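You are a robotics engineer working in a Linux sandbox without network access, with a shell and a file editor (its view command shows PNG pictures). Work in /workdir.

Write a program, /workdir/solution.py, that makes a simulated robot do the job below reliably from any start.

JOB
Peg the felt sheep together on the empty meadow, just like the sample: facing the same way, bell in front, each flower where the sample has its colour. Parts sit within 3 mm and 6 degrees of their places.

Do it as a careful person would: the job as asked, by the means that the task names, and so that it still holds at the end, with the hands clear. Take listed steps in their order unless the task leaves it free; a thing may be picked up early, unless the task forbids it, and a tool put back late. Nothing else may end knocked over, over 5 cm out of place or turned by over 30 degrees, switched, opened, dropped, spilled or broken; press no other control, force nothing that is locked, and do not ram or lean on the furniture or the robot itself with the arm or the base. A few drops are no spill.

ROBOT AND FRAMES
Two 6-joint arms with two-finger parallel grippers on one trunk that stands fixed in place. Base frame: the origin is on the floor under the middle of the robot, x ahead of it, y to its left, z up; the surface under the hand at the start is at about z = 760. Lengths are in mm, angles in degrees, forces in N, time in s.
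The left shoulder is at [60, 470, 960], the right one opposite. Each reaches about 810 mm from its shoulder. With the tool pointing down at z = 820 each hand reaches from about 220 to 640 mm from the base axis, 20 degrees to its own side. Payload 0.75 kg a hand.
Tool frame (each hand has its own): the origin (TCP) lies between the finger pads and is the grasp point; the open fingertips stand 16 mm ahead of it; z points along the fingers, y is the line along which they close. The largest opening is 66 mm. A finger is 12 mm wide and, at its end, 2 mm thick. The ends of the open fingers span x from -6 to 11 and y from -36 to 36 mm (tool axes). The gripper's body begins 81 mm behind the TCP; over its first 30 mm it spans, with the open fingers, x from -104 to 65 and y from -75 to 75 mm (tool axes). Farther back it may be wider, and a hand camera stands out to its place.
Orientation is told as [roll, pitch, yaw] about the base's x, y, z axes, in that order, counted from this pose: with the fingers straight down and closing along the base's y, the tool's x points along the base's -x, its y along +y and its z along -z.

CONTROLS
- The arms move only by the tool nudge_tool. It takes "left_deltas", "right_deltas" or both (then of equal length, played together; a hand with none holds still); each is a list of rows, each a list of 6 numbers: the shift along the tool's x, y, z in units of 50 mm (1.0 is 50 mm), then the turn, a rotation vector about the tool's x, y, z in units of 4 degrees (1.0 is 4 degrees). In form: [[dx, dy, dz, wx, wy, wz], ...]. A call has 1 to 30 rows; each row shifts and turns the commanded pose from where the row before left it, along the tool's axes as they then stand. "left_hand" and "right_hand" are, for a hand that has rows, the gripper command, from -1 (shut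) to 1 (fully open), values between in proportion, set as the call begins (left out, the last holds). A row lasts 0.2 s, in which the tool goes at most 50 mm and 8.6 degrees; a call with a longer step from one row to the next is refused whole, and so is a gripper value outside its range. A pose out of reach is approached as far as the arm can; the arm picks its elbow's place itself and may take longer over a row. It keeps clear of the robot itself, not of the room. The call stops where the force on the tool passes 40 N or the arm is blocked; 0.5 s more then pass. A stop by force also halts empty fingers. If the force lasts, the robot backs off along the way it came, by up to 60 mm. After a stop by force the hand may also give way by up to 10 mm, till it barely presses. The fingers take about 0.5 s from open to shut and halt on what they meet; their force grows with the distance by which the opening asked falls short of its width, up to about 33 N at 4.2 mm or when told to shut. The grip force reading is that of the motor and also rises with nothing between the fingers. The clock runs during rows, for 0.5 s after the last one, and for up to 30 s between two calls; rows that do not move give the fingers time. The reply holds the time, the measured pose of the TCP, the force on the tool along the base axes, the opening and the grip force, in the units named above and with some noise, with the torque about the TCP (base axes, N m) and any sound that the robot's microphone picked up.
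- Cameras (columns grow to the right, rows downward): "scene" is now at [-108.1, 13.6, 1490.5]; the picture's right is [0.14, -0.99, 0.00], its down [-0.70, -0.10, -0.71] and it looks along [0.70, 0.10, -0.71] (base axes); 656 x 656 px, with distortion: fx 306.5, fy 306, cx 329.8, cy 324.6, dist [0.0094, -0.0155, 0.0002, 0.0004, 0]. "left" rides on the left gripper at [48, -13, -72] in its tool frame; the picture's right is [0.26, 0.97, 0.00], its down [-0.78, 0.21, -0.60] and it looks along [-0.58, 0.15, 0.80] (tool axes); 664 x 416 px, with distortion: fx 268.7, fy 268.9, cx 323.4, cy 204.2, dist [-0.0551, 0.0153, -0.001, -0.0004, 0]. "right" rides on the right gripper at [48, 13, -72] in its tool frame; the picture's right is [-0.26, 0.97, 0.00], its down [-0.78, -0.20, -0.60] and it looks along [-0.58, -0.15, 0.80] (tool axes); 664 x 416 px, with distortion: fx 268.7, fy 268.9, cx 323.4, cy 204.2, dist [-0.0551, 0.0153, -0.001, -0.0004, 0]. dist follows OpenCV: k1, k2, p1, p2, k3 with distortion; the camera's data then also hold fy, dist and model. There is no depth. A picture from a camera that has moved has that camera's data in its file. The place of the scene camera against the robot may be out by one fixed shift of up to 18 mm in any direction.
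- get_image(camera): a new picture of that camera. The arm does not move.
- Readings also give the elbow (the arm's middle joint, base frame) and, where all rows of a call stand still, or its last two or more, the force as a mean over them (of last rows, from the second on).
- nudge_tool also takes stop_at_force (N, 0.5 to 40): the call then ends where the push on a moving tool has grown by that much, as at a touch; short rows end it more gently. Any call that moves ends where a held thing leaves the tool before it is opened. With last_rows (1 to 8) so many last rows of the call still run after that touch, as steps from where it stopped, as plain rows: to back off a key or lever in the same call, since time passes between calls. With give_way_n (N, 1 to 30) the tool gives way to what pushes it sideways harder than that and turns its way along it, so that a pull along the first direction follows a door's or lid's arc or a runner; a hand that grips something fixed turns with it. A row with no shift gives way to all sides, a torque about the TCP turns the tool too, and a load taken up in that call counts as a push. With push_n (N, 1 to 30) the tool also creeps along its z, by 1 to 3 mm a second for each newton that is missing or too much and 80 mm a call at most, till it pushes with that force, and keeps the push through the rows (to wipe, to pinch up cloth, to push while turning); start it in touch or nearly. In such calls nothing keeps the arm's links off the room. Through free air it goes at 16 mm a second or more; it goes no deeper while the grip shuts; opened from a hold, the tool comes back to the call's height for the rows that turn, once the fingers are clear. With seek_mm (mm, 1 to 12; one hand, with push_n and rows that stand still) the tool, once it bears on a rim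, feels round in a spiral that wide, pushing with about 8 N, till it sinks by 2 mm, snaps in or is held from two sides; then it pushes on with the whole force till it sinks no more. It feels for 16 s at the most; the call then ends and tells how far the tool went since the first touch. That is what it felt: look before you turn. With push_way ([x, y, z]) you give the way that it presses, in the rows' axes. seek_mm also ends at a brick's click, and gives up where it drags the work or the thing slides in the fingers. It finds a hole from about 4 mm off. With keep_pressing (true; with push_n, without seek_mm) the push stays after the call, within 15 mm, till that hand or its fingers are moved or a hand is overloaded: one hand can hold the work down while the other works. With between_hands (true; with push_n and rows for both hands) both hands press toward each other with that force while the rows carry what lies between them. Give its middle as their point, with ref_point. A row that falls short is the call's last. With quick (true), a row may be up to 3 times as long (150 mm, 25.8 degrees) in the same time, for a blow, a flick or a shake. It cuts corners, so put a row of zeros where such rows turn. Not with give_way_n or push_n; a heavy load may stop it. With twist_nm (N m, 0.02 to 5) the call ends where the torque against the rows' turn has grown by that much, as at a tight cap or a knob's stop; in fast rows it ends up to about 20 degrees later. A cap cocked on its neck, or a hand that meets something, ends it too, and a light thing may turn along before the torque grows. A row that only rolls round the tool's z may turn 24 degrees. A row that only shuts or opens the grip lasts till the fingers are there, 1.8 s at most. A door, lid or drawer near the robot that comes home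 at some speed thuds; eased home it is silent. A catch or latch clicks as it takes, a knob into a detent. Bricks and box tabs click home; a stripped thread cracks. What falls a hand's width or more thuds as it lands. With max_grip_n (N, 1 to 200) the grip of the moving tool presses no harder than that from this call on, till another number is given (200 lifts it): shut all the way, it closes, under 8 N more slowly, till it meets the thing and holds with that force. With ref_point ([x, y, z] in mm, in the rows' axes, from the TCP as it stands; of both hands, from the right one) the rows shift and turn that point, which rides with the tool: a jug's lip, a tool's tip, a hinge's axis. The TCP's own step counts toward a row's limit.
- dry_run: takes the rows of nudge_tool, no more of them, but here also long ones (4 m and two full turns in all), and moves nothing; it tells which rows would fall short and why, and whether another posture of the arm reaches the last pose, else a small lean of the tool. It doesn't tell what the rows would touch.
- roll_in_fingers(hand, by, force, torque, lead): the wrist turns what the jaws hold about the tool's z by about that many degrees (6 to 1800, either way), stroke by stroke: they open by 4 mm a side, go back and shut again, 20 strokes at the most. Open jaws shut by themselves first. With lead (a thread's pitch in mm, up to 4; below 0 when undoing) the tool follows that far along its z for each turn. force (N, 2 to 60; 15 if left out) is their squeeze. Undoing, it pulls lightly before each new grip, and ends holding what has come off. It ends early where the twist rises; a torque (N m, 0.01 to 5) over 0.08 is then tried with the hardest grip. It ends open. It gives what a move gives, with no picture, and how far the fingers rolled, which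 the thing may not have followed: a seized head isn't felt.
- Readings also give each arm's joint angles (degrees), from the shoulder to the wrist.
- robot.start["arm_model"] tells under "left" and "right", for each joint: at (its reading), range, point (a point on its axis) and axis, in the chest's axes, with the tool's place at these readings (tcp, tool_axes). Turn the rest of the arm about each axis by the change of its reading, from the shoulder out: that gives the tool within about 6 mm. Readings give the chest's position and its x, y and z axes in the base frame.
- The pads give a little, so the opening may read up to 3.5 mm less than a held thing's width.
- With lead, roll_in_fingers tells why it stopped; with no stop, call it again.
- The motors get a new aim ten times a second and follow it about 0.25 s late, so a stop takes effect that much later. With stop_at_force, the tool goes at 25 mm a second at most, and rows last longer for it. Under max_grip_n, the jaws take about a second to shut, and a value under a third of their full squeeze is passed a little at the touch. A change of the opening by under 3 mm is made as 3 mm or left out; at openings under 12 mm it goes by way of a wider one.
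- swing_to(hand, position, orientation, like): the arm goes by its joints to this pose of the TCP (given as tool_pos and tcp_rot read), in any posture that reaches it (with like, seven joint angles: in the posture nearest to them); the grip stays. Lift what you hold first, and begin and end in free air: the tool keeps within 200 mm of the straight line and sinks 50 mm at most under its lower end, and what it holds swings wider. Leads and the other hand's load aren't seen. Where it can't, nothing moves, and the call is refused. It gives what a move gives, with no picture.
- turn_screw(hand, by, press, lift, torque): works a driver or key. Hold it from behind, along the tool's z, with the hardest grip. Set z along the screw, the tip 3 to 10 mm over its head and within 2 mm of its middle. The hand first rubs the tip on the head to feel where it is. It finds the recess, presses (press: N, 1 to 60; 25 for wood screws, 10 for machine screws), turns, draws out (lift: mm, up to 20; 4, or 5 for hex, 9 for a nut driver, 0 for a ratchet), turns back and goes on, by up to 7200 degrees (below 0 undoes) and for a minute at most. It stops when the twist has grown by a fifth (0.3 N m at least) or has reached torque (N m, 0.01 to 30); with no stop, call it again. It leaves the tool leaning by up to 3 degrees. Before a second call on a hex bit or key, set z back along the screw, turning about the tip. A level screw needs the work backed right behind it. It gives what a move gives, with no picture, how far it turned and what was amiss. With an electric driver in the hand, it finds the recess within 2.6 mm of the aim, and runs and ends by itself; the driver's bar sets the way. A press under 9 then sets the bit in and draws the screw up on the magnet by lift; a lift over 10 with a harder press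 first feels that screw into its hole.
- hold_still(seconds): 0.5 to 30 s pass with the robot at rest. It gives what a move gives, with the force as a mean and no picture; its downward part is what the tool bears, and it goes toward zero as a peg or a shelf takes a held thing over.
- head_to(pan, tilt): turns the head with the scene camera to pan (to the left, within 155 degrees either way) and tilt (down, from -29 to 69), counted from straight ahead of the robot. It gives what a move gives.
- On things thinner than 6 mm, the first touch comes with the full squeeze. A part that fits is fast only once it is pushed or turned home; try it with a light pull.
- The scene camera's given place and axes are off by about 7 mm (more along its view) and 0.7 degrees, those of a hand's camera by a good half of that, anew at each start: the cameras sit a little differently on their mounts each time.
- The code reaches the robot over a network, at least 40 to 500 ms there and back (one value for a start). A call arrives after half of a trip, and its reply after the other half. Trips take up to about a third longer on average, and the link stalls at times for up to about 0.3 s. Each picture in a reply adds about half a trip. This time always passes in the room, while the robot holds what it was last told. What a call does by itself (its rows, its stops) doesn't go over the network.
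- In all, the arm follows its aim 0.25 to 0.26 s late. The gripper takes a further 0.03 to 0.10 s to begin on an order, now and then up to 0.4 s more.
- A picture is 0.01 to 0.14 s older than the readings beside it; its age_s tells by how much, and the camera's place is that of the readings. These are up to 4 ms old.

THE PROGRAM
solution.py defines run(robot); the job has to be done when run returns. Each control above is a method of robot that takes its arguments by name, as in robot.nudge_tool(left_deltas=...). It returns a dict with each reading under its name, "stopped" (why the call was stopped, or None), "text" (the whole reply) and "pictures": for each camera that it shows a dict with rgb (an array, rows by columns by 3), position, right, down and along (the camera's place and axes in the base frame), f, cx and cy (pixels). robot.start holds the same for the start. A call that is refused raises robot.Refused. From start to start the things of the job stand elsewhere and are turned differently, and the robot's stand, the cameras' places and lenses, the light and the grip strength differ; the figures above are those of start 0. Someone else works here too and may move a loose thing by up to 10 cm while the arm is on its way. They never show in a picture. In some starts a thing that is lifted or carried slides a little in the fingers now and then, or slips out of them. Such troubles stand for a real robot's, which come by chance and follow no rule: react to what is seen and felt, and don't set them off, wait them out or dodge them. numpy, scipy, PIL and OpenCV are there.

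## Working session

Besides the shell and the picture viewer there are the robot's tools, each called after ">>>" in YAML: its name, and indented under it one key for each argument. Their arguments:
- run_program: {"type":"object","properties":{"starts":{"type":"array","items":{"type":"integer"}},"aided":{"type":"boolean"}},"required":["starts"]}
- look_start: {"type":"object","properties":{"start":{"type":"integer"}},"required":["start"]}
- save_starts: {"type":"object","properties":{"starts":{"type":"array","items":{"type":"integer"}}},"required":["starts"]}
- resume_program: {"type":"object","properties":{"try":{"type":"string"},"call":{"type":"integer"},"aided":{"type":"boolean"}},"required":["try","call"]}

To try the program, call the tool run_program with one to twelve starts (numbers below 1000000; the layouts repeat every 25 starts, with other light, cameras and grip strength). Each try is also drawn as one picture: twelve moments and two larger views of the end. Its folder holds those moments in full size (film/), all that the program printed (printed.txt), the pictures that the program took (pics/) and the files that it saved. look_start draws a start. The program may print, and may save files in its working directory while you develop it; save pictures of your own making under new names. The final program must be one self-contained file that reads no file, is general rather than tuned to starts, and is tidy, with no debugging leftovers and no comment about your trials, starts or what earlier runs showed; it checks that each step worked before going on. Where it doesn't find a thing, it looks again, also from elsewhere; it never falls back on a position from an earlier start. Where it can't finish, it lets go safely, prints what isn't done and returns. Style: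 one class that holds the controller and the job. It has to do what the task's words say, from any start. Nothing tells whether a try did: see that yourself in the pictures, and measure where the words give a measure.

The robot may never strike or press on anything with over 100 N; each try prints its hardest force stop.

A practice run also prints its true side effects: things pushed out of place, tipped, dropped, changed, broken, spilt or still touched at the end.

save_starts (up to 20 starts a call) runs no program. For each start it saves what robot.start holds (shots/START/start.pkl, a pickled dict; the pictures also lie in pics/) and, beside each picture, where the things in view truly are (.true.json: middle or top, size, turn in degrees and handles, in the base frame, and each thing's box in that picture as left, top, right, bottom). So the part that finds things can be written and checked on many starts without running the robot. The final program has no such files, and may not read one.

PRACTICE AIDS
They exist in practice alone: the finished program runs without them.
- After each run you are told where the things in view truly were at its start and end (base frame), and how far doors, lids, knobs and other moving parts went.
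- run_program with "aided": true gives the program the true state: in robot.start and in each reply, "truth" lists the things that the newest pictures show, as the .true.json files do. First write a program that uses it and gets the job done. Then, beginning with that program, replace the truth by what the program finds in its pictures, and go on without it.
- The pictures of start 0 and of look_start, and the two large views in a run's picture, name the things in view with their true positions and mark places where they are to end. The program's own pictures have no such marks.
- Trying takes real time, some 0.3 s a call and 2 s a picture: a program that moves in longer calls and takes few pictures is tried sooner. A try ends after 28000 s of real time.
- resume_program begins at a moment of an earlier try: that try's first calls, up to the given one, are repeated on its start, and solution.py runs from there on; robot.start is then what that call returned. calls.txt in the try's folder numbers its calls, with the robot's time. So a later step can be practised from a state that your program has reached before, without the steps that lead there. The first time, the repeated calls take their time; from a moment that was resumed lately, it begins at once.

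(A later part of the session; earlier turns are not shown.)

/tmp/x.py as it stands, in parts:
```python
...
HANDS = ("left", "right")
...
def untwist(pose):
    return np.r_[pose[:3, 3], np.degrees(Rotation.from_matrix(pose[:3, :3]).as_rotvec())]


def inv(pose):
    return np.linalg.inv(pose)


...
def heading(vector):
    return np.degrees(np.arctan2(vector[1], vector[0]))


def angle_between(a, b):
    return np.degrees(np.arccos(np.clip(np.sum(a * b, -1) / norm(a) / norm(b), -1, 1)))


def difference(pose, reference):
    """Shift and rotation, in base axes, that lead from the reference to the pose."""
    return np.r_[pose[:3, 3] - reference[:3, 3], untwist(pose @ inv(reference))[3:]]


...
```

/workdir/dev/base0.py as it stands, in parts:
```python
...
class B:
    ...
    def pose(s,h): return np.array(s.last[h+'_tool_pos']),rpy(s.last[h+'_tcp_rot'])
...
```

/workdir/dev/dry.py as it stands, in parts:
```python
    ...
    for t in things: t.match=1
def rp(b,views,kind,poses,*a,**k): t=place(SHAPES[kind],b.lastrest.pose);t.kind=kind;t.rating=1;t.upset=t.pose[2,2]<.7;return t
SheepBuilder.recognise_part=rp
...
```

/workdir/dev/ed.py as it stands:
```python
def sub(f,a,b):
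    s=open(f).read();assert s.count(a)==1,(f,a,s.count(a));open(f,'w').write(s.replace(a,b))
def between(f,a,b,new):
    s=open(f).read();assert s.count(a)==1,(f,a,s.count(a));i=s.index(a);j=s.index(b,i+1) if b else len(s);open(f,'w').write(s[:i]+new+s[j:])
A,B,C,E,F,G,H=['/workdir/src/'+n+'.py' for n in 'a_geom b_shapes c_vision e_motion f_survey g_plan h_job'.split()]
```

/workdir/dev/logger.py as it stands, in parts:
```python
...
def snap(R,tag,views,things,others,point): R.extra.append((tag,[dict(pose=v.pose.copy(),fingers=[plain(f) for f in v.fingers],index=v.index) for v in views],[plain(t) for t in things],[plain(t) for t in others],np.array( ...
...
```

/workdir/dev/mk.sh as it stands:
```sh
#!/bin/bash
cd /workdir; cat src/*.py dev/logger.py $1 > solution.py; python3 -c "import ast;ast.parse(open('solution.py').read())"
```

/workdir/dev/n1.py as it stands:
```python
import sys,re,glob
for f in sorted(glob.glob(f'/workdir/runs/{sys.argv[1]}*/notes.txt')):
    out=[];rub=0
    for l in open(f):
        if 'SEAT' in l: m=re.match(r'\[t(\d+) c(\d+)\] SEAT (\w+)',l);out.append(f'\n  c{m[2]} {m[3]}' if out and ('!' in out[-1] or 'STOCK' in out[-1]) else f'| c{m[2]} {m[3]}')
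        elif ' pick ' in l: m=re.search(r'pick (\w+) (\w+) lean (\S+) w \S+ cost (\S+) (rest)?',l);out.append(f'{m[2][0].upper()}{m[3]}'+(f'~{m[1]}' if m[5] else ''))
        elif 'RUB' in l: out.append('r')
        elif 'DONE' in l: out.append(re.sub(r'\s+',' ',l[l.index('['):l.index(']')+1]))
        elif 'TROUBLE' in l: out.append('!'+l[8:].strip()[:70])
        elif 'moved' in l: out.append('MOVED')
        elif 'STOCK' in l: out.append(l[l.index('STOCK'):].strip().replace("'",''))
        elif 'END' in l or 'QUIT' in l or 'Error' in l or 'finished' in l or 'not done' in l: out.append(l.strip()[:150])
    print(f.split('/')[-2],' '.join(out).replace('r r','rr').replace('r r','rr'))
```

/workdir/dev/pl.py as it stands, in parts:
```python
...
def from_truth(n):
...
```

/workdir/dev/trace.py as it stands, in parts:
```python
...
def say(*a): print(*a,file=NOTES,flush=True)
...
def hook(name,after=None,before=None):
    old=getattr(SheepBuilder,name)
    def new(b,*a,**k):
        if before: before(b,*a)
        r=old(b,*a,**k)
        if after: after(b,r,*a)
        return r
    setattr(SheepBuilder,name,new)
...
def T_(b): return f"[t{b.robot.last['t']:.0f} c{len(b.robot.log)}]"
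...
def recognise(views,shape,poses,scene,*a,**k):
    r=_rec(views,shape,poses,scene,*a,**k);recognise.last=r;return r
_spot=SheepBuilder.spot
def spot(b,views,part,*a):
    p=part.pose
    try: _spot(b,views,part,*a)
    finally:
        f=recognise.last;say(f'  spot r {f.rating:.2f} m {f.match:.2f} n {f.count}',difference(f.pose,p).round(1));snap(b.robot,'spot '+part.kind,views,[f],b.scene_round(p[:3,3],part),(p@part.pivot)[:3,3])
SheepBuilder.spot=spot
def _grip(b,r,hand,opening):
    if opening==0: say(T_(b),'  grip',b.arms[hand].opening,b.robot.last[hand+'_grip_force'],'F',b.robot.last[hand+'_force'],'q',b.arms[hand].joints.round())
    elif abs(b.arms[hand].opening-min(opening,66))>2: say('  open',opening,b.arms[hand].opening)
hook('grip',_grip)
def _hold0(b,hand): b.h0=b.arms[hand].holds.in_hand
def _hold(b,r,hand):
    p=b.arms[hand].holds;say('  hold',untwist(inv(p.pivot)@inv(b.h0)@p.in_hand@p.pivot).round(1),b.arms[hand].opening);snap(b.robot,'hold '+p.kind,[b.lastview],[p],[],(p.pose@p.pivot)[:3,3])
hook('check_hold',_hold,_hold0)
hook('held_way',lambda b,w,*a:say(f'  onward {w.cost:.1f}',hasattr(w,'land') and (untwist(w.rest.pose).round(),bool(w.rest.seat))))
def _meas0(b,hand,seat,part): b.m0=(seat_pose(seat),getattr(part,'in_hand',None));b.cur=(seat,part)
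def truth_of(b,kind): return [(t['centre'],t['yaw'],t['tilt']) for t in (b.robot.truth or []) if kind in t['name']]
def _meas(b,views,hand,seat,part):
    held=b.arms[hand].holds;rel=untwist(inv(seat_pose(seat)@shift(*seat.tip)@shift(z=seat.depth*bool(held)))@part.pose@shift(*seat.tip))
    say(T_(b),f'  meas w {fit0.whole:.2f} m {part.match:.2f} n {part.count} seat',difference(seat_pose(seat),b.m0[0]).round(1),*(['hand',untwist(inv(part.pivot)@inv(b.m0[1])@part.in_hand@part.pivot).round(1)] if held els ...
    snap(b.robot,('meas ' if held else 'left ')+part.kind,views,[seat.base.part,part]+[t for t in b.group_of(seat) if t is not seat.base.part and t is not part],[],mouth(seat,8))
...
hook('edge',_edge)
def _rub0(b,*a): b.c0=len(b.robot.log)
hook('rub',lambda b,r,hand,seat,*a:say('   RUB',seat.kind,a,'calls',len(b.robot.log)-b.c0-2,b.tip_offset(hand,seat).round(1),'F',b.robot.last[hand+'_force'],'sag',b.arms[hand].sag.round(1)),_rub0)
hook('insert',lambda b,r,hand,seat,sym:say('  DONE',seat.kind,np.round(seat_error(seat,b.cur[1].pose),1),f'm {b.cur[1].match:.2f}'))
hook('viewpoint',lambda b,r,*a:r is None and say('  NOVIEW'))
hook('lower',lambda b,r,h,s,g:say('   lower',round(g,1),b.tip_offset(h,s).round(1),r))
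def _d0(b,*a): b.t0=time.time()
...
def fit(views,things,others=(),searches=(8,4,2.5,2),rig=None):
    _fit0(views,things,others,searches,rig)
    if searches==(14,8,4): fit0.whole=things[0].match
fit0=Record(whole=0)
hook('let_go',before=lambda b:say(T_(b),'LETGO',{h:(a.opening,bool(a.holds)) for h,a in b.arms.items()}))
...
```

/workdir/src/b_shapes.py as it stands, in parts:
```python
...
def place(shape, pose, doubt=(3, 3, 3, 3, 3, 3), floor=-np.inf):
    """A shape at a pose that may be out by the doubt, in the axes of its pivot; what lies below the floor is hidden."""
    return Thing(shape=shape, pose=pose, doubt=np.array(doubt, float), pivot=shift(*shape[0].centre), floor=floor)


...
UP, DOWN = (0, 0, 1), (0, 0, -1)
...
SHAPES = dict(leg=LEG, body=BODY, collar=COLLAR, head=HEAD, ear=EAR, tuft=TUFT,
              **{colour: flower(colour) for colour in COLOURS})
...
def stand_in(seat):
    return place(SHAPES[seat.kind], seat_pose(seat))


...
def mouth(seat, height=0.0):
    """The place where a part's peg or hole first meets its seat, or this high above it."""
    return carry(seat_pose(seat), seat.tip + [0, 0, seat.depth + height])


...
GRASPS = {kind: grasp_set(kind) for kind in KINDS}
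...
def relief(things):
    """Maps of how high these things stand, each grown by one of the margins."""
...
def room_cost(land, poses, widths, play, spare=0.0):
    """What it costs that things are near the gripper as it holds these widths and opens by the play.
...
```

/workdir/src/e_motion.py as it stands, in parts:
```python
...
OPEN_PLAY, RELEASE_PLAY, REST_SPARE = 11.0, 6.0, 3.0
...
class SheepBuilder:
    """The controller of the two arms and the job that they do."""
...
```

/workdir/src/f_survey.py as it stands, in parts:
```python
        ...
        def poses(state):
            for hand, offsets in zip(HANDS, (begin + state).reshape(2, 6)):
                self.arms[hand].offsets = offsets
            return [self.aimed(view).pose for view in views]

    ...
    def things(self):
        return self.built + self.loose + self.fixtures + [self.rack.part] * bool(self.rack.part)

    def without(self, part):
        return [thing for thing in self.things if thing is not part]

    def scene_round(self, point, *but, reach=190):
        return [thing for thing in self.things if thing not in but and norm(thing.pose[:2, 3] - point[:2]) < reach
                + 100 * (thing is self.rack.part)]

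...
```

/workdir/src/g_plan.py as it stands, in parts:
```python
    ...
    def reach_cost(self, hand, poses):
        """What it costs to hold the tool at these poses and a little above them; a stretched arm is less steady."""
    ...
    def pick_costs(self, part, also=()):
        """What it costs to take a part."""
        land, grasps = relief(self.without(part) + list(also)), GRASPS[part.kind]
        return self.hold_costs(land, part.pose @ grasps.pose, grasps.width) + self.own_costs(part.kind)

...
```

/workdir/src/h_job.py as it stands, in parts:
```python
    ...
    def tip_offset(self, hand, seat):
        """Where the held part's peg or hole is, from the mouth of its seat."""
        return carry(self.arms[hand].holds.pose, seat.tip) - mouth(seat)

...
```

```bash
cd /workdir && cat > /tmp/e.py <<'EOF'
exec(open('dev/ed.py').read())
T='/workdir/dev/trace.py'
between(T,"_spot=SheepBuilder.spot","def _grip(",'''_spot=SheepBuilder.spot
def spot(b,view,part,*a):
    p=part.pose
    r=_spot(b,view,part,*a)
    f=recognise.last
    if f.rating: say(f'  spot r {f.rating:.2f} m {f.match:.2f} n {f.count}',difference(f.pose,p).round(1));snap(b.robot,'spot '+part.kind,[view],[f],b.scene_round(p[:3,3],part),(p@part.pivot)[:3,3])
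    return r
SheepBuilder.spot=spot
def _fa0(b,view,part): b.fa=part.pose
def _fa(b,r,view,part): say(f'  again {part.kind} r {part.rating:.2f} upset {part.upset} tilt {angle_between(part.pose[:3,2],np.array(UP)):.0f}',difference(part.pose,b.fa).round(1),'true',truth_of(b,part.kind));snap(b.robot,'again '+part.kind,[view],[part],b.scene_round(part.pose[:3,3],part),(part.pose@part.pivot)[:3,3])
hook('find_again',_fa,_fa0)
hook('inspect',before=lambda b,p:say(T_(b),' INSPECT',p.kind,round(p.rating,2),p.upset,p.pose[:3,3].round()))
''')
between(T,"def _hold0(","hook('check_hold'",'''def _hold0(b,hand,views): b.h0=b.arms[hand].holds.in_hand
def _hold(b,r,hand,views):
    if len(views)>1: return
    p=b.arms[hand].holds;say('  hold',untwist(inv(p.pivot)@inv(b.h0)@p.in_hand@p.pivot).round(1),b.arms[hand].opening);snap(b.robot,'hold '+p.kind,[b.lastview],[p],[],(p.pose@p.pivot)[:3,3])
''')
sub(T,"def _meas0(b,hand,seat,part):","def _meas0(b,hand,seat,part,*a):")
sub(T,"def _meas(b,views,hand,seat,part):\n","def _meas(b,r,hand,seat,part,*a):\n    views=fit0.views\n")
sub(T,"'rel',rel.round(1))","'rel',rel.round(1),*([f'apart {angle_between(*[v.pose[:3,3]-mouth(seat) for v in views[1:]]):.0f}'] if len(views)>2 else []))")
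between(T,"def _rub0(","hook('insert'","hook('press',lambda b,r,hand,seat,*a:say('   PRESS',seat.kind,np.round(a,1),b.tip_offset(hand,seat).round(1),'F',b.robot.last[hand+'_force'],'sag',b.arms[hand].sag.round(1)))\n")
sub(T,"hook('lower',lambda b,r,h,s,g:say('   lower',round(g,1),b.tip_offset(h,s).round(1),r))","hook('sink',lambda b,r,h,s,*a:say('   SINK',np.round(a,1),b.tip_offset(h,s).round(1),r))")
sub(T,"fit0.whole=things[0].match","fit0.whole=things[0].match;fit0.views=views")
sub('/workdir/dev/n1.py',"elif 'RUB' in l: out.append('r')","elif 'SINK' in l: out.append('r')\n        elif 'INSPECT' in l: out.append('I:'+l.split('INSPECT')[1].split()[0])")
D='/workdir/dev/dry.py'
sub(D,"t.rating=1;","t.rating=t.match=1;")
sub(D,"def rp(b,views,kind,poses,*a,**k): t=place(SHAPES[kind],b.lastrest.pose)","def rp(b,views,kind,poses,*a,**k): t=place(SHAPES[kind],poses[0])")
EOF
python3 /tmp/e.py && bash dev/mk.sh dev/trace.py && (/usr/bin/time -v python3 dev/dry.py 6 0 2>&1 | egrep "calls|Maximum res|Elapsed|Error|File" ; python3 - <<'EOF'
import re
print(open('/tmp/dry/06_0/notes.txt').read()[-3500:])
EOF
)
```

```text
0. -0. -0. -0.  0. -0.] 55
  onward 1.1 False
[t490 c291]   meas w 0.00 m 1.00 n 311 seat [0. 0. 0. 0. 0. 0.] hand [ 0.  0. -0.  0.  0.  0.] rel [ 0.6 -1.   8.3 -0.1 -0.1  0.1]
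[t491 c294]   meas w 0.00 m 1.00 n 313 seat [ 0.  0.  0.  0.  0. -0.] hand [ 0. -0. -0. -0. -0.  0.] rel [-0.2 -0.5  4.4 -0.1  0.1  0.1]
   edge [0.1 0.5 0.6] dz 0.0 F [-0.1, 0.2, 0.1]
   RUB body (2.5, 4.0) calls 1 [ 0.   0.3 -4.2] F [-0.1, 0.2, 0.1] sag [-0.  -1.3 -1.6  0.1  0.4  0.1]
[t496 c299]   meas w 0.00 m 1.00 n 311 seat [ 0.  0.  0.  0.  0. -0.] hand [ 0. -0.  0.  0.  0.  0.] rel [-0.2 -0.2 -4.2  0.  -0.2  0.1]
   edge [0.1 0.4 0.5] dz -6.6 F [-0.1, 0.2, 0.1]
   lower -13 [  0.1   0.4 -12.5] True
[t504 c306]   meas w 0.00 m 1.00 n 290 seat [ 0.  0.  0.  0.  0. -0.] rel [-0.  0.  0.  0.  0.  0.]
  DONE body [0. 0.] m 1.00
[t504 c306] SEAT tuft 9 try 1
[t504 c306]  pick tuft left lean 50/50 w 19.4 cost 3.3  [632. 184. 760.]
  spot r 0.50 m 1.00 n 46 [ 0. -0.  0.  0.  0.  0.]
  spot r 0.50 m 1.00 n 60 [0. 0. 0. 0. 0. 0.]
   edge [0.  0.1 0. ] dz -2.0 F [-0.3, -0.2, -0.9]
[t523 c315]   grip 19.4 0.0 F [-0.3, -0.2, -0.9] q [15. 55. 70. 67. 41. 81.]
  hold [ 0.  0. -0. -0. -0.  0.] 19.4
  onward 2.0 False
[t564 c328]   meas w 0.00 m 1.00 n 76 seat [0. 0. 0. 0. 0. 0.] hand [ 0. -0.  0. -0. -0.  0.] rel [  1.2  -1.    6.6  -0.2  -0.3 -30. ]
[t566 c331]   meas w 0.00 m 1.00 n 71 seat [ 0. -0.  0.  0.  0. -0.] hand [ 0. -0.  0. -0. -0.  0.] rel [  0.5  -0.1   3.7   0.   -0.2 -30. ]
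   edge [-0.1 -0.2  0.1] dz 0.0 F [-0.3, -0.2, -0.9]
   RUB tuft (2.5, 4.0) calls 1 [-0.2 -0.  -5.1] F [-0.3, -0.2, -0.9] sag [-0.  -1.4 -1.4  0.5  0.3 -0.1]
[t570 c336]   meas w 0.00 m 1.00 n 49 seat [ 0. -0.  0.  0.  0. -0.] hand [-0. -0.  0. -0. -0. -0.] rel [  0.2  -0.1  -5.1  -0.4   0.2 -30.3]
   edge [-0.  -0.2  0.1] dz -4.8 F [-0.3, -0.2, -0.9]
   lower -11.5 [ -0.   -0.2 -11.4] True
[t579 c343]   meas w 0.00 m 1.00 n 23 seat [ 0. -0.  0.  0.  0. -0.] rel [ -0.  -0.   0.   0.   0. -30.]
  DONE tuft [0. 0.] m 1.00
[t579 c343] SEAT collar 10 try 1
  detours 236 best 99.0 in 32s
TROUBLE no collar part is in reach
no collar part is in reach; looking again
[t579 c343] LETGO {'left': (66.0, False), 'right': (66.0, False)}
[t579 c343] SEAT collar 10 try 2
  detours 236 best 99.0 in 32s
TROUBLE no collar part is in reach
no collar part is in reach; looking again
[t579 c343] LETGO {'left': (66.0, False), 'right': (66.0, False)}
[t579 c343] SEAT collar 10 try 3
  detours 236 best 99.0 in 31s
TROUBLE no collar part is in reach
no collar part is in reach; looking again
[t579 c343] LETGO {'left': (66.0, False), 'right': (66.0, False)}
[t579 c343] SEAT collar 10 try 4
  detours 236 best 99.0 in 32s
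TROUBLE no collar part is in reach
no collar part is in reach; looking again
[t579 c343] LETGO {'left': (66.0, False), 'right': (66.0, False)}
[t579 c343] SEAT collar 10 try 5
  detours 236 best 99.0 in 33s
TROUBLE no collar part is in reach
no collar part is in reach; looking again
[t579 c343] LETGO {'left': (66.0, False), 'right': (66.0, False)}
[t579 c343] SEAT collar 10 try 6
  detours 236 best 99.0 in 31s
TROUBLE no collar part is in reach
no collar part is in reach; looking again
[t579 c343] LETGO {'left': (66.0, False), 'right': (66.0, False)}
[t579 c343] SEAT collar 10 try 7
  detours 236 best 99.0 in 31s
TROUBLE no collar part is in reach
no collar part is in reach; looking again
[t579 c343] LETGO {'left': (66.0, False), 'right': (66.0, False)}
QUIT
END 578.6999999999962 270.3123700618744
```

```bash
cd /workdir && echo "import resource;_print('rss MB',resource.getrusage(resource.RUSAGE_SELF).ru_maxrss/1024)" >> dev/dry.py && (time python3 dev/dry.py 6 0) 2>&1 | tail -8 & cd /workdir; (time python3 dev/dry.py 5 0) 2>&1 | tail -8; wait; egrep "SEAT|pick|TROUBLE|detours|Error|File|END|onward" /tmp/dry/06_0/notes.txt | tail -50
```

```text
calls 15 rows 198 pics 5
rss MB 340.84765625

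real	0m10.966s
user	0m9.023s
sys	0m1.684s
calls 13 rows 180 pics 5
rss MB 308.16015625

real	0m11.511s
user	0m9.328s
sys	0m1.716s
[t11 c2] SEAT yellow 0 try 1
[t11 c2]  pick yellow left lean 50/50 w 22.0 cost 2.4  [347.  -9. 764.]
  onward 1.8 False
  File "/workdir/solution.py", line 2130, in run
  File "/workdir/solution.py", line 2014, in run
  File "/workdir/solution.py", line 2006, in work
  File "/workdir/solution.py", line 1998, in build
  File "/workdir/solution.py", line 2053, in new
  File "/workdir/solution.py", line 1973, in attempt
  File "/workdir/solution.py", line 2053, in new
  File "/workdir/solution.py", line 1924, in advance
  File "/workdir/solution.py", line 2053, in new
  File "/workdir/solution.py", line 1781, in put_down
  File "/workdir/solution.py", line 2053, in new
  File "/workdir/solution.py", line 1889, in insert
  File "/workdir/solution.py", line 2054, in new
  File "/workdir/solution.py", line 2094, in _meas
AttributeError: 'types.SimpleNamespace' object has no attribute 'views'
END 47.10000000000013 9.658283710479736
```

```bash
cd /workdir && sed -i 's/fit0=Record(whole=0)/fit0=Record(whole=0,views=[])/' dev/trace.py && bash dev/mk.sh dev/trace.py && ( (time python3 dev/dry.py 6 0) 2>&1 | tail -6 &  (time python3 dev/dry.py 5 0) 2>&1 | tail -6; wait); egrep "SEAT|pick|TROUBLE|detours|Error|File|END|onward" /tmp/dry/06_0/notes.txt | tail -42;  egrep "TROUBLE|detours|Error|File|END" /tmp/dry/05_0/notes.txt | tail
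```

```text
calls 344 rows 3821 pics 190
rss MB 376.6953125

real	1m47.324s
user	1m34.411s
sys	0m9.106s
calls 371 rows 4170 pics 214
rss MB 357.16015625

real	2m17.384s
user	2m9.711s
sys	0m8.841s
[t462 c265]  pick orange right lean 25/25 w 22.0 cost 0.7  [405.  -8. 764.]
  onward 0.5 False
[t515 c300] SEAT body 8 try 1
[t515 c300]  pick body right lean 30/30 w 55.0 cost 2.4  [ 528. -202.  760.]
  onward 1.1 False
[t580 c338] SEAT tuft 9 try 1
[t580 c338]  pick tuft left lean 50/50 w 19.4 cost 3.3  [632. 184. 760.]
  onward 2.1 False
[t659 c378] SEAT collar 10 try 1
  detours 236 best 6.3 in 9s
[t659 c378]  pick collar right lean 10/10 w 30.0 cost 6.4 rest [ 500. -106.  760.]
  onward 7.8 (array([ 450., -150.,  760.,   -0.,   -0., -105.]), False)
[t705 c400] SEAT collar 10 try 2
[t705 c400]  pick collar right lean 45/45 w 30.0 cost 3.8  [ 450. -150.  760.]
  onward 3.0 False
[t773 c438] SEAT head 11 try 1
[t773 c438]  pick head right lean 50/50 w 36.0 cost 2.3  [ 359. -112.  760.]
  onward 1.4 False
[t830 c475] SEAT ear 12 try 1
[t830 c475]  pick ear left lean 60/33 w 15.6 cost 4.0  [414. 136. 761.]
  onward 3.4 False
[t904 c515] SEAT ear 13 try 1
  detours 480 best 7.3 in 19s
[t904 c515]  pick ear left lean 60/30 w 16.3 cost 12.5 rest [620. 128. 761.]
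  onward 12.3 (array([580., 176., 763., -26., -32., 142.]), False)
[t936 c534] SEAT ear 13 try 2
  File "/workdir/solution.py", line 2130, in run
  File "/workdir/solution.py", line 2014, in run
  File "/workdir/solution.py", line 2006, in work
  File "/workdir/solution.py", line 1998, in build
  File "/workdir/solution.py", line 2053, in new
  File "/workdir/solution.py", line 1973, in attempt
  File "/workdir/solution.py", line 2053, in new
  File "/workdir/solution.py", line 1917, in advance
    way = self.choose_way(seat, onward)
  File "/workdir/solution.py", line 1661, in choose_way
    detours = self.detours(part, onward, hop)
  File "/workdir/solution.py", line 2053, in new
  File "/workdir/solution.py", line 1632, in detours
  File "/workdir/solution.py", line 1613, in rests_for
TypeError: can't multiply sequence by non-int of type 'numpy.bool'
END 936.2000000000618 106.31192231178284
  detours 382 best 4.0 in 23s
END 1019.5000000000779 136.33556270599365
```

```bash
cd /workdir && sed -i 's/t.upset=t.pose\[2,2\]<.7/t.upset=bool(t.pose[2,2]<.7)/' dev/dry.py && cat dev/lib.py | head -30 && (time python3 dev/pl.py 0 1 2 3 4 5 6 7 8 9 10 11 12 > /tmp/pl_a.txt 2>&1 & python3 dev/pl.py 13 14 15 16 17 18 19 20 21 22 23 24 > /tmp/pl_b.txt 2>&1 ; wait) ; cat /tmp/pl_a.txt /tmp/pl_b.txt
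```

```text
import sys,pickle,glob,json,time
import numpy as np,cv2
from PIL import Image
np.set_printoptions(precision=2,suppress=True,linewidth=180)
_src=''.join(open(_f).read() for _f in sorted(glob.glob('/workdir/src/*.py')))
open('/tmp/all_src.py','w').write(_src); exec(compile(_src,'/tmp/all_src.py','exec'))
sys.path.insert(0,'/workdir/dev')
from mont import sheet
def load(run): return pickle.load(open(f'/workdir/runs/{run}/log.pkl','rb'))
class Lazy(dict):
    def __init__(s,p,f): super().__init__(p);s.f=f
    def __missing__(s,k): return np.array(Image.open(s.f))[...,:3]
def shots(run):
    """(tag, camera, picture, last reading)"""
    out=[];last=None;L=load(run)
    F=sorted(glob.glob(f'/workdir/runs/{run}/pics/*.png'),key=lambda f:int(f.split('/')[-1].split('_')[0]));F=F[3:] if F[2].split('/')[-1][:3]==F[0].split('/')[-1][:3] else F
    for t,r in L:
        if t.startswith('pic'):
            (h,p),=r['pictures'].items(); out.append((t[4:],h,Lazy(p,F[len(out)]),last))
        elif 'left_tool_pos' in r: last=r
    return out
def draw(view,things,others=(),zoom=4,size=None,centre=None,label='',search=2.5,flip=True):
    lines=[outline(view,t,list(things)+list(others)+list(getattr(view,'fingers',()))) for t in things]
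    allp=np.concatenate([l.pixels for l in lines]+[np.zeros((0,2))])
    if not len(allp): allp=np.array([view.size/2])
    c=(allp.min(0)+allp.max(0))/2 if centre is None else np.array(centre)
    if size is None: size=np.ptp(allp,axis=0)+30
    size=np.broadcast_to(size,2)
    o=c-size/2
    M=np.array([[zoom,0,-o[0]*zoom],[0,zoom,-o[1]*zoom]])
 0 | pi R30:1.3 | bl R35:1.1 | ye R30:0.8 | or L30:0.9 | le R30:0.9 | le R30:0.9 | le R40:1.8 | le R40:1.9 | bo L40:2.0 | tu R20:0.9 | co R25:2.5 | he R20:1.7 | ea L16:4.7~R45:1.7 | ea L19:3.8~R11:0.6 | tu L55:5.5
 1 | ye L45:2.2 | le R40:1.8 | le R40:2.1 | pi L35:1.4 | bl R30:1.0 | le R40:1.4 | le R40:2.0 | or R25:0.6 | bo R30:2.9 | tu R30:1.3 | co R45:3.7 | he R50:2.3 | ea L28:3.4 | ea R19:9.7^L45:3.7 | tu L50:4.8
 2 | ye R45:2.2 | pi R35:1.6 | le R35:1.2 | le R40:1.9 | bl R30:0.8 | le R40:1.6 | le R40:2.1 | or R20:0.4 | bo R5:3.5~R30:0.9 | tu R35:1.6 | co R40:3.2 | he R40:3.3 | ea R11:8.7~L37:6.1 | ea L22:9.3^L50:4.2 | tu L55:5.8
 3 | ye R45:2.6 | pi L40:1.6 | le R45:1.8 | le R45:2.4 | bl R30:0.9 | le L45:2.6 | le R50:3.6 | or R25:0.5 | bo R25:1.5 | tu R25:0.9 | co R35:3.5 | he R0:4.2~R40:1.7 | ea L37:6.2 | ea R36:13.5~L31:9.1^L50:4.1 | tu L55:7.7
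 4 | ye L45:1.9 | pi L35:1.2 | le R35:1.2 | le R35:1.7 | bl R25:0.6 | le R40:1.6 | le L45:2.0 | or R20:0.3 | bo R25:1.2 | tu L45:3.1 | co R35:3.3 | he R40:1.7 | ea L24:2.8 | ea L31:8.5^L45:3.3 | tu L50:7.1
 5 | ye R15:0.2 | pi R5:0.0 | or R0:0.0 | bl R0:0.0 | le R10:0.1 | le R5:0.1 | le R5:0.0 | le R0:0.0 | bo R5:0.0 | tu R15:0.5 | co R10:1.7 | he R15:0.2 | ea L11:4.2~R40:1.6 | ea L13:1.3 | tu L25:1.6
 6 | ye L50:2.4 | le R40:1.8 | le R45:2.3 | pi L35:1.5 | bl R35:1.3 | le R40:1.6 | le R40:2.4 | or R25:0.7 | bo R30:2.4 | tu L50:3.3 | co R10:6.4~R45:3.8 | he R50:2.3 | ea L33:4.0 | ea L30:12.5^L45:4.2 | tu L50:6.2
 7 | ye R25:0.5 | pi R15:0.2 | bl R5:0.0 | or R0:0.0 | le R15:0.2 | le R15:0.2 | le R5:0.1 | le R5:0.0 | bo R10:0.2 | tu R25:0.9 | co R10:4.7~R20:2.1 | he R20:0.4 | ea L11:0.8 | ea R51:2.9 | tu L30:2.2
 8 | ye R45:2.0 | pi R35:1.3 | le R35:1.1 | le R35:1.6 | bl R25:0.6 | le R45:1.5 | le R40:2.0 | or R20:0.3 | bo R30:0.9 | tu R20:0.9 | co L40:9.8~R35:3.2 | he R40:1.6 | ea L35:6.7 | ea L31:9.1^L50:4.0 | tu R40:3.7
 9 | ye L45:2.4 | le R45:2.3 | le L45:2.4 | pi L40:1.5 | bl L35:1.3 | le L50:3.3 | le L45:2.2 | or R30:0.8 | bo R30:2.3 | tu R30:1.3 | co R50:5.1 | he R0:4.9~R50:2.4 | ea L33:4.0 | ea L31:inf | tu L50:5.2
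10 | pi R35:1.7 | ye R35:1.2 | bl R35:1.2 | or R30:0.9 | le R30:0.8 | le R30:0.9 | le R35:1.5 | le R40:1.9 | bo R5:4.8~L45:2.3 | tu L40:1.9 | co R0:5.1~R30:2.6 | he R30:2.0 | ea R13:0.8 | ea L24:5.3~R50:2.0 | tu L55:7.7
11 | le L50:2.9 | le L50:3.5 | or R45:2.7 | bl R45:2.2 | le L40:1.6 | le L40:2.1 | pi L35:1.2 | ye L30:0.8 | bo R0:4.8~L45:2.2 | tu R55:4.5 | co R10:6.2~L40:3.4 | he R0:3.9~L40:1.4 | ea L37:10.5~R37:6.4 | ea L31:inf | tu L50:4.3
12 | ye R30:1.0 | pi R25:0.5 | bl R15:0.2 | or R5:0.0 | le R25:0.5 | le R20:0.8 | le R15:0.2 | le R25:0.6 | bo R15:1.6 | tu R10:0.4 | co L45:7.3~R25:2.4 | he R25:1.7 | ea L31:inf | ea L31:inf | tu L50:9.2^R25:2.3
13 | ye R40:1.8 | pi R35:1.1 | le R35:1.0 | le R35:1.6 | bl R25:0.5 | le R40:1.6 | le R40:2.0 | or R15:0.2 | bo R25:0.8 | tu R30:1.4 | co R30:3.8 | he R40:2.8 | ea L28:3.0 | ea L24:10.6^L45:3.6 | tu L50:4.4
14 | or R15:0.2 | bl R20:0.4 | pi L20:0.4 | ye L30:0.9 | le L5:0.0 | le L0:0.0 | le L0:0.0 | le L5:0.0 | bo R35:1.1 | tu R25:1.0 | co R35:3.0 | he R35:3.2 | ea L7:1.7 | ea L19:2.6 | tu R40:4.1
15 | ye R15:0.3 | pi R10:0.1 | or R10:0.1 | bl R0:0.0 | le R25:0.7 | le R30:0.7 | le R35:1.3 | le R40:1.4 | bo R5:0.0 | tu R10:0.3 | co R10:1.7 | he R20:0.3 | ea R11:1.1 | ea L46:9.8~R40:2.4 | tu R35:3.0
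16 | ye R40:1.9 | pi R35:1.2 | le R35:1.1 | le R35:1.6 | bl R25:0.6 | le R40:1.6 | le R40:2.0 | or R15:0.3 | bo R25:1.2 | tu R20:0.8 | co R35:3.0 | he R10:4.0~R40:1.4 | ea L28:3.2 | ea L19:10.4^L45:3.7 | tu R40:3.4
17 | pi R10:0.1 | ye R20:0.4 | bl R0:0.0 | or R0:0.0 | le R15:0.2 | le R15:0.2 | le R5:0.1 | le R5:0.0 | bo R10:0.2 | tu R10:0.3 | co R40:4.4 | he R20:0.4 | ea L13:0.9 | ea R13:4.9~R50:2.2 | tu L25:1.7
18 | or L20:0.4 | bl R25:0.8 | ye L25:0.5 | pi L15:0.2 | le L25:0.7 | le L20:0.5 | le L20:0.4 | le L15:0.3 | bo R40:1.5 | tu R30:1.2 | co R10:5.0~L20:2.2 | he L30:1.0 | ea L15:2.7 | ea L31:inf | tu R45:4.6
19 | ye L35:1.6 | pi L30:1.0 | le R30:0.9 | le R35:1.6 | bl R25:0.6 | le R40:1.4 | le R40:2.0 | or R15:0.2 | bo R5:3.2~R25:0.7 | tu R20:0.7 | co R35:3.2 | he R35:1.5 | ea L12:5.2~L24:2.3 | ea L31:inf | tu L45:4.0
20 | or R35:1.5 | bl R30:0.8 | le R30:0.8 | le R25:1.2 | pi R20:0.3 | ye R10:0.1 | le R30:1.0 | le R35:1.3 | bo R25:0.5 | tu R30:1.5 | co R20:2.1 | he R15:0.9 | ea R22:9.4~R48:6.1 | ea L30:6.6~R10:2.2 | tu R20:1.3
21 | ye R40:1.7 | pi R35:1.1 | le R30:0.9 | le R30:1.5 | bl R25:0.6 | le R25:0.6 | le R25:1.2 | or R15:0.2 | bo R25:0.7 | tu R15:0.6 | co R35:2.9 | he L45:6.4~R35:1.2 | ea L18:11.0^R35:5.8 | ea L20:13.7^R35:6.2 | tu R35:3.1
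22 | le R45:2.3 | or R30:1.4 | bl R30:0.9 | pi R30:1.0 | le R40:1.6 | le L40:1.5 | le R40:1.8 | ye L25:0.7 | bo R5:4.6~L45:2.0 | tu R45:2.8 | co R45:5.3 | he R5:3.9~L40:1.3 | ea R20:3.6 | ea L22:8.2^R40:3.1 | tu R45:3.8
23 | ye R35:1.0 | pi R25:0.6 | le R30:0.8 | le L35:1.2 | bl R15:0.2 | or R10:0.1 | le R30:0.9 | le L35:1.4 | bo R20:0.3 | tu R10:0.4 | co R30:2.6 | he R30:0.9 | ea L31:inf | ea L31:inf | tu L40:3.5
24 | pi L5:0.0 | ye L15:0.2 | or R0:0.0 | bl R0:0.0 | le R15:0.2 | le R10:0.1 | le R10:0.1 | le R15:0.2 | bo R10:0.4 | tu R10:0.3 | co R10:1.9 | he R20:0.5 | ea R45:1.6 | ea L20:4.2 | tu R25:1.7
real	9m35.838s
user	8m25.682s
sys	0m58.207s
```

```bash
cd /workdir && cat > /tmp/t1.py <<'EOF'
import sys
sys.argv=sys.argv[:1]
__name__='x'
exec(open('/workdir/dev/pl.py').read())
for n in (9,11,12,18,19,23):
    b=from_truth(n);b.seats=sum(b.stages,[])
    g=GRASPS['ear']
    for p in [p for p in b.loose if p.kind=='ear']:
        c=b.pick_costs(p)
        land=relief(b.without(p));T=p.pose@g.pose
        rc=np.array([b.reach_cost(h,T) for h in HANDS]);room,short=room_cost(land,T,g.width,OPEN_PLAY)
        land0=relief([b.ground.part]);room0,short0=room_cost(land0,T,g.width,OPEN_PLAY)
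        sheep=[stand_in(s) for s in b.seats[:12]]
        print(n,p.pose[:3,3].round(),'yaw',round(heading(p.pose[:2,1])),'best',c.min(1).round(1),'with sheep',b.pick_costs(p,sheep).min(1).round(1),'reach ok',np.isfinite(rc).sum(1),'room ok',np.isfinite(room).sum(),'table only',np.isfinite(room0).sum(),'meadow',b.ground.part.pose[:2,3].round())
EOF
python3 /tmp/t1.py
```

```text
9 [642. 250. 763.] yaw -12 best [0.6 inf] with sheep [0.6 inf] reach ok [121   0] room ok 387 table only 387 meadow [588. -15.]
9 [738. 178. 763.] yaw 71 best [inf inf] with sheep [inf inf] reach ok [2 0] room ok 358 table only 385 meadow [588. -15.]
11 [587. -82. 763.] yaw -33 best [inf inf] with sheep [inf inf] reach ok [ 0 34] room ok 351 table only 370 meadow [607.  26.]
11 [664. 172. 763.] yaw -16 best [1.1 inf] with sheep [1.1 inf] reach ok [87  0] room ok 387 table only 387 meadow [607.  26.]
12 [507. -36. 763.] yaw -155 best [inf 0.7] with sheep [inf inf] reach ok [ 82 519] room ok 230 table only 308 meadow [ 552. -106.]
12 [692. 174. 763.] yaw -116 best [inf inf] with sheep [inf inf] reach ok [36  0] room ok 355 table only 387 meadow [ 552. -106.]
18 [388.  46. 763.] yaw -84 best [0.1 0.9] with sheep [0.9 inf] reach ok [300 482] room ok 241 table only 367 meadow [492.  45.]
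18 [271.  74. 763.] yaw 38 best [inf inf] with sheep [inf inf] reach ok [677  46] room ok 0 table only 387 meadow [492.  45.]
19 [570. 166. 763.] yaw 139 best [0.3 inf] with sheep [0.3 inf] reach ok [596   0] room ok 368 table only 385 meadow [537. -31.]
19 [620. 214. 763.] yaw -124 best [inf inf] with sheep [inf inf] reach ok [160   0] room ok 325 table only 363 meadow [537. -31.]
23 [643.  84. 763.] yaw -126 best [inf inf] with sheep [inf inf] reach ok [38  0] room ok 345 table only 352 meadow [503. -42.]
23 [585.  99. 763.] yaw -128 best [inf inf] with sheep [inf inf] reach ok [131   0] room ok 277 table only 318 meadow [503. -42.]
```

```bash
cd /workdir && ls /tmp/src_023; grep -n '"ear"' -A4 /tmp/src_023/b_shapes.py | sed -n 1,40p; python3 dev/n1.py 023 | cut -c1-1500 | head -80
```

```text
a_geom.py
b_shapes.py
c_vision.py
e_motion.py
f_survey.py
g_plan.py
h_job.py
239:            [new_seat("ear", head, shift(EAR_SLOT[0], side * EAR_SLOT[1], 22.7) @ turn("z", 90 - 90 * side), 8)
240-             for side in (1, -1)],
241-            [new_seat("tuft", head, shift(CROWN, 0, 22), 12)]]
242-
243-
--
265:    return seat_pose(seat)[2, 3] + seat.depth + 2 if seat.kind in PEGGED + ("ear",) else -np.inf
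266-
267-
268-def seat_error(seat, pose):
269-    """How far, in mm and in degrees, a part at this pose is from its seat."""
--
279:    return distance < 3.5 * leeway and angle < (13 if seat.kind == "ear" else 9) * leeway
280-
281-
282-def grasp_set(kind):
283-    """Poses of the tool on a part, with their widths and costs.
--
299:        "ear": [((0, 9.5, 14.4), (90, 270), 15.6, 0, ((6, 0), (3.5, 0), (3, 2.5))),
300-                ((0, 10, 14.4), (75, 105, 255, 285), 16.5, 0.6, ((6, 0), (3.5, 0), (3, 2.5))),
301-                ((0, 11.8, 14.3), (0, 180, 10, -10, 170, 190), 29, 1.0, ((3, 0), (3, 2.5), (3, -2.5)))],
302-        "tuft": [((0, 0, 19.7), every, 19.4, 0, ((6.5, 0), (4, 0)))],
303-    }["flower" if kind in COLOURS else kind]
--
308:    if kind == "ear":
309-        for (pitch, roll), azimuth, lean in itertools.product(KINDS[kind].usual, every, range(0, 70, 10)):
310-            level = turn("y", -pitch) @ turn("x", -roll) @ pointing(azimuth, lean)
311-            rows.append((shift(0, 11, 14) @ level @ shift(-2, 0, 4 - FINGERTIP), (0, 11, 14),
312-                         np.ptp(EAR[0].points @ level[:3, 1]), 2.0))
023_start11 STOCK ............... [(leg, 0.47), (leg, 0.44), (tuft, 0.49)] missing [] 
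  c32 leg L50/50 [0.7 0.7] | c67 leg L45/44 [0.5 0.6] | c105 orange R45/45 [0.4 1.1] | c142 blue R45/45 [1.2 2.5] | c195 leg L40/40 [0.5 0.3] | c230 leg L40/40 [0.3 2.3] | c268 pink L35/35 [1.2 1.8] | c304 yellow L25/25 [1.3 0.8] | c339 body R0/2~body | c360 body L45/47 [1.6 1.8] | c396 tuft R50/48 [0.9 0.3] | c432 collar R10/10~collar | c455 collar L35/36 !the collar part is not where it should be STOCK ##########..... [(tuft, 0.47)] missing [] 
  c482 collar R0/0~collar | c502 collar L35/36 [1.4 2.6] | c538 head R0/0~head | c557 head L40/41 [2.4 3.4] | c591 ear L60/40 !the ear part has nowhere to go !the ear part has nowhere to go !the left arm cannot reach STOCK ###########.... [(tuft, 0.49)] missing [] QUIT END 1500.8 1709.6473908424377
023_start12 STOCK ............... [(leg, 0.44), (leg, 0.47), (ear, 0.44)] missing [] 
  c34 yellow R30/30 [0.8 1.3] | c75 pink R25/25 [0.9 1.4] | c106 blue R15/15 [0.8 2.9] | c140 leg R25/24 [0.8 0.7] | c175 leg R25/25 [0.8 2.5] | c210 orange R5/5 [0.6 1. ] | c242 leg R20/20 [0.5 0.8] | c278 leg R25/24 [0.5 0.4] | c312 body R20/18 [0.7 1.9] | c345 tuft R15/15 [1.5 0.6] !the tuft part does not sit well STOCK ##########..... [(ear, 0.47)] missing [] 
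  c404 collar L45/46~collar | c424 collar R30/30 [1.3 3. ] | c462 head R25/24 [1.8 2.6] | c498 ear R20/20 !the ear part slipped out of the fingers STOCK ############... [(ear, 0.47)] missing [] 
  c541 ear L36/48~ear !the ear part is not where it should be STOCK ############... [(ear, 0.46)] missing [] 
  c566 ear L40/49~ear !the fingers missed the ear part STOCK ############... [(ear, 0.49), (ear, 0.49)] missing [] 
  c604 ear L70/42~ear !the ear part is not where it should be STOCK ############... [(ear, 0.48)] missing [] 
  c629 ear L70/43~ear !the ear part has nowhere to go !the ear part has nowhere to go !the left arm cannot reach !the left arm cannot reach !the ear part slipped out of the fingers STOCK ############... [] missing [] 
  c672 ear !no ear part is in reach STOCK ############... [(ear, 0.48)] missing [] QUIT END 1723.1 1918.303435087204
023_start14 STOCK ............... [(leg, 0.47), (leg, 0.47), (tuft, 0.45), (body, 0.4)] missing [tuft] 
  c102 orange R15/13 [0.4 0.5] | c134 blue R20/20 [0.7 1.7] | c182 pink L20/21 [0.2 1.8] | c218 yellow L30/30 [0.2 1.3] | c251 leg L5/4 [1.8 2.6] | c289 leg L0/0 [0.5 1.6] | c323 leg L0/1 [0.4 2.2] | c358 leg L5/5 [0.8 2.1] | c396 body !no body part is in reach STOCK ########....... [(head, 0.46), (ear, 0.46), (body, 0.39), (tuft, 0.37), (tuft, 0.48)] missing [] 
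  c486 body L130/33~body !the body part is not where it should be STOCK ########....... [(tuft, 0.43), (tuft, 0.45)] missing [] 
  c577 body R35/34 [1. 2.2] | c609 tuft R25/21 [2.5 0.4] | c642 collar R35/34 [1. 2.3] | c679 head R0/1~head | c698 head L0/0 !the head part does not go in STOCK ###########.... [(tuft, 0.44)] missing [] 
  c865 head L0/0 [3.1 3.1] | c922 ear L30/12 [2.4 7.6] | c954 ear R45/17~ear | c975 ear L0/32 [2. 6.3] | c1009 tuft R45/45 [0.5 0.7] STOCK ############### [] missing [] the sheep is finished END 2842.3 2679.1326982975006
023_start18 STOCK ............... [(leg, 0.43), (leg, 0.48), (leg, 0.34), (ear, 0.46), (leg, 0.34)] missing [] 
  c50 orange L20/21 [0.4 1.7] | c84 blue R25/25 [1. 0.6] | c121 yellow L20/21 [1.2 3.2] | c173 pink L15/16 [1.3 1.6] | c209 leg L25/24 [0.7 0.6] | c246 leg L20/19 [0.5 0.1] | c299 leg L20/19 [0.4 0.4] | c335 leg L15/14 [0.4 0.9] | c369 body R35/34 [0.5 0.9] | c404 tuft R25/24 [1.2 0.8] | c437 collar R10/10~collar | c458 collar L30/31 [1.4 1.2] | c496 head L25/25 [0.7 1.3] | c529 ear L40/14 [3.9 5.3] !the ear part does not sit well STOCK #############.. [(ear, 0.43)] missing [] 
  c588 ear L110/15~ear !the fingers missed the ear part STOCK #############.. [] missing [] 
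  c628 ear !no ear part is in reach STOCK #############.. [] missing [] 
  c650 ear !no ear part is in reach STOCK #############.. [] missing [] 
  c672 ear !no ear part is in reach STOCK #############.. [] missing [] 
  c694 ear !no ear part is in reach STOCK #############.. [] missing [] 
  c716 ear !no ear part is in reach STOCK #############.. [] missing [] QUIT END 1834.3 2130.8685598373413
023_start2 STOCK ............... [(ear, 0.47)] missing [] 
  c33 yellow R45/45 !the yellow part is not seen where it should be STOCK ............... [] missing [] 
  c99 yellow !no yellow part is in reach STOCK ............... [(leg, 0.49)] missing [] 
  c121 yellow !no yellow part is in reach STOCK ............... [(leg, 0.48)] missing [] 
  c143 yellow !no yellow part is in reach STOCK ............... [] missing [] 
  c165 yellow !no yellow part is in reach STOCK ............... [(leg, 0.49)] missing [] 
  c187 yellow !no yellow part is in reach STOCK ............... [] missing [] 
  c209 yellow !no yellow part is in reach STOCK ............... [(leg, 0.44), (leg, 0.46)] missing [] QUIT END 715.0 613.6469902992249
023_start20 STOCK ............... [(leg, 0.47), (tuft, 0.46)] missing [] 
  c33 orange R35/34 [0.8 0.8] | c65 blue R25/25 [0.3 0.3] | c99 leg R30/29 [0.8 1.1] | c133 leg R25/25 [1.2 1.7] | c180 pink R15/15 [0.2 1.4] | c215 yellow R10/9 [0.2 1.4] | c252 leg R30/31 [0.7 1.7] | c286 leg R35/34 [1.8 2.7] | c320 body R25/26 [0.5 1.8] | c351 tuft R30/30 [1.3 0.3] | c385 collar R10/9 [0.7 1.5] | c418 head R20/21 !the head part is not where it should be STOCK ###########.... [] missing [] 
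  c443 head R15/16 [2.7 1.6] | c488 ear R19/50 !the ear part is not seen where it should be STOCK ############... [] missing [] 
  c544 ear L65/36~ear | c566 ear R40/17 !the fingers missed the ear part STOCK ############... [(ear, 0.37)] missing [] 
  c639 ear !no ear part is in reach STOCK ############... [(ear, 0.39)] missing [] 
  c696 ear !no ear part is in reach STOCK ############... [(ear, 0.38)] missing [] 
  c753 ear !no ear part is in reach STOCK ############... [(ear, 0.4)] missing [] QUIT END 2062.9 2082.753803253174
023_start21 STOCK ............... [(leg, 0.47), (leg, 0.42)] missing []
023_start22 STOCK ............... [(leg, 0.46), (leg, 0.49), (leg, 0.5), (ear, 0.45), (tuft, 0.46)] missing [] 
  c33 leg R45/45 [0.9 1. ] | c66 orange R30/31 [0.5 2.9] | c100 blue R30/30 [0.5 2.6] | c133 pink R30/31 !the right arm cannot reach !the right arm cannot reach STOCK ###............ [(body, 0.48), (leg, 0.46), (tuft, 0.48), (tuft, 0.45)] missing [] 
  c233 pink R50/29 [0.7 0.2] | c267 leg R40/39 [1.2 0.6] | c304 yellow L25/25 [0.6 2.8] | c339 leg L35/34 [2.6 5.2] | c373 leg L40/39 [0.5 0.3] | c406 body R5/6~body | c427 body L45/44 [1.5 1.8] | c462 tuft R40/38 [1.8 0.3] | c498 collar R45/45 [1.1 1.8] | c546 head R10/9~head | c568 head L35/35 [1.8 2. ] | c603 ear R50/21 [2.2 5.2] | c649 ear L39/50 !the ear part is not seen where it should be STOCK #############.. [(tuft, 0.45)] missing [] 
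  c745 ear R50/25~ear [1.3 3.4] | c779 ear L20/17~ear [1.4 3.3] | c813 ear R40/41 [1.6 8.8] | c847 tuft R45/43 [0.5 0.5] STOCK ############### [] missing [] the sheep is finished END 2217.6 2302.9420187473297
023_start4 STOCK ............... [(leg, 0.47), (leg, 0.5), (leg, 0.49)] missing [] 
  c32 yellow L40/40 [0.1 1.6] | c66 pink L30/30 !the pink part sits badly in the fingers [2.1 3.1] STOCK #.............. [] missing [] 
  c188 pink L30/27 [1.2 2.7] | c220 leg R35/35 [1.3 0.6] | c256 leg R35/35 [0.8 2.4] | c290 blue R25/25 [1.2 2.4] | c323 leg R40/40 [1. 0.2] | c357 leg L40/40 [0.6 0.4] | c395 orange R20/21 [0.9 2.6] | c431 body R25/25 [0.1 0.9] | c462 tuft L45/44 [1.3 1.8] | c499 collar R35/35 [1. 0.7] | c537 head R40/39 [1.6 2.1] | c572 ear L45/23 [2.7 9.4] | c616 ear L0/30~ear [0.9 2.2] | c649 ear L50/52 [3.5 2.4] !the ear part does not sit well STOCK ##############. [] missing [] 
  c708 tuft L35/35 [0.6 0.4] STOCK ############### [] missing [] the sheep is finished END 1628.2 1779.1998744010925
023_start5 STOCK ............... [(leg, 0.49), (leg, 0.44), (leg, 0.45), (ear, 0.49)] missing [] 
  c33 yellow R10/9 !the right arm cannot reach !the right arm cannot reach !the right arm cannot reach !the right arm cannot reach !the arms cannot go on !the right arm cannot reach not done: yellow, pink, orange, blue, leg, leg, leg, leg, body, tuft, collar, head, ear, ear, tuft END 261.9 334.82702898979187
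023_start6 STOCK ............... [(leg, 0.47), (leg, 0.43), (leg, 0.38), (ear, 0.45)] missing [] 
  c32 yellow L50/50 [0.8 1.4] | c64 leg R40/40 [0.3 0.6] | c98 leg R40/40 [2.5 1.6] | c176 pink L35/35 [1.1 2.6] | c212 blue L35/35 [1.1 1.9] | c259 leg R40/42 [0.6 2.4] | c305 leg R40/40 [0.7 1.2] | c398 orange R30/30 [0.9 1.7] | c442 body R30/30 [3. 3.2] | c476 tuft L50/50 [1.8 1.4] | c510 collar R10/9~collar | c531 collar R45/44 [1.1 1.5] | c567 head R45/44 [1.5 4.3] | c629 ear L55/30 !the ear part is not seen where it should be !the ear part is not where it was put STOCK ############... [(tuft, 0.48)] missing [] 
  c689 ear L60/33 [2.7 8.3] | c723 ear L50/22~ear | c744 ear L40/33~ear [1.2 3.2] | c777 ear L0/3~ear [1.5 2.2] | c811 ear L0/1~ear [1.2 3.2] | c847 ear L0/3~ear [1.5 0.7] QUIT END 1977.8 2211.0446298122406
023_start9 STOCK ............... [(leg, 0.5), (tuft, 0.47)] missing [] 
  c31 yellow L50/50 [0.6 1.4] | c66 leg R45/46 [0.9 1.4] | c109 leg L45/44 [0.8 0.8] | c144 pink L40/40 !the pink part sits badly in the fingers !the pink part is not seen where it should be STOCK ###............ [(tuft, 0.48)] missing [pink] 
  c343 pink !no pink part is in reach STOCK ###............ [(tuft, 0.48)] missing [pink] 
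  c434 pink !no pink part is in reach STOCK ###............ [(tuft, 0.49)] missing [pink] 
  c527 pink !no pink part is in reach STOCK ###............ [(ear, 0.49), (tuft, 0.49)] missing [pink] 
  c618 pink !no pink part is in reach STOCK ###............ [(tuft, 0.48)] missing [pink] 
  c709 pink !no pink part is in reach STOCK ###............ [(tuft, 0.49)] missing [pink] 
  c800 pink !no pink part is in reach STOCK ###............ [(tuft, 0.48)] missing [pink] QUIT END 2616.0 2120.5367982387543
```

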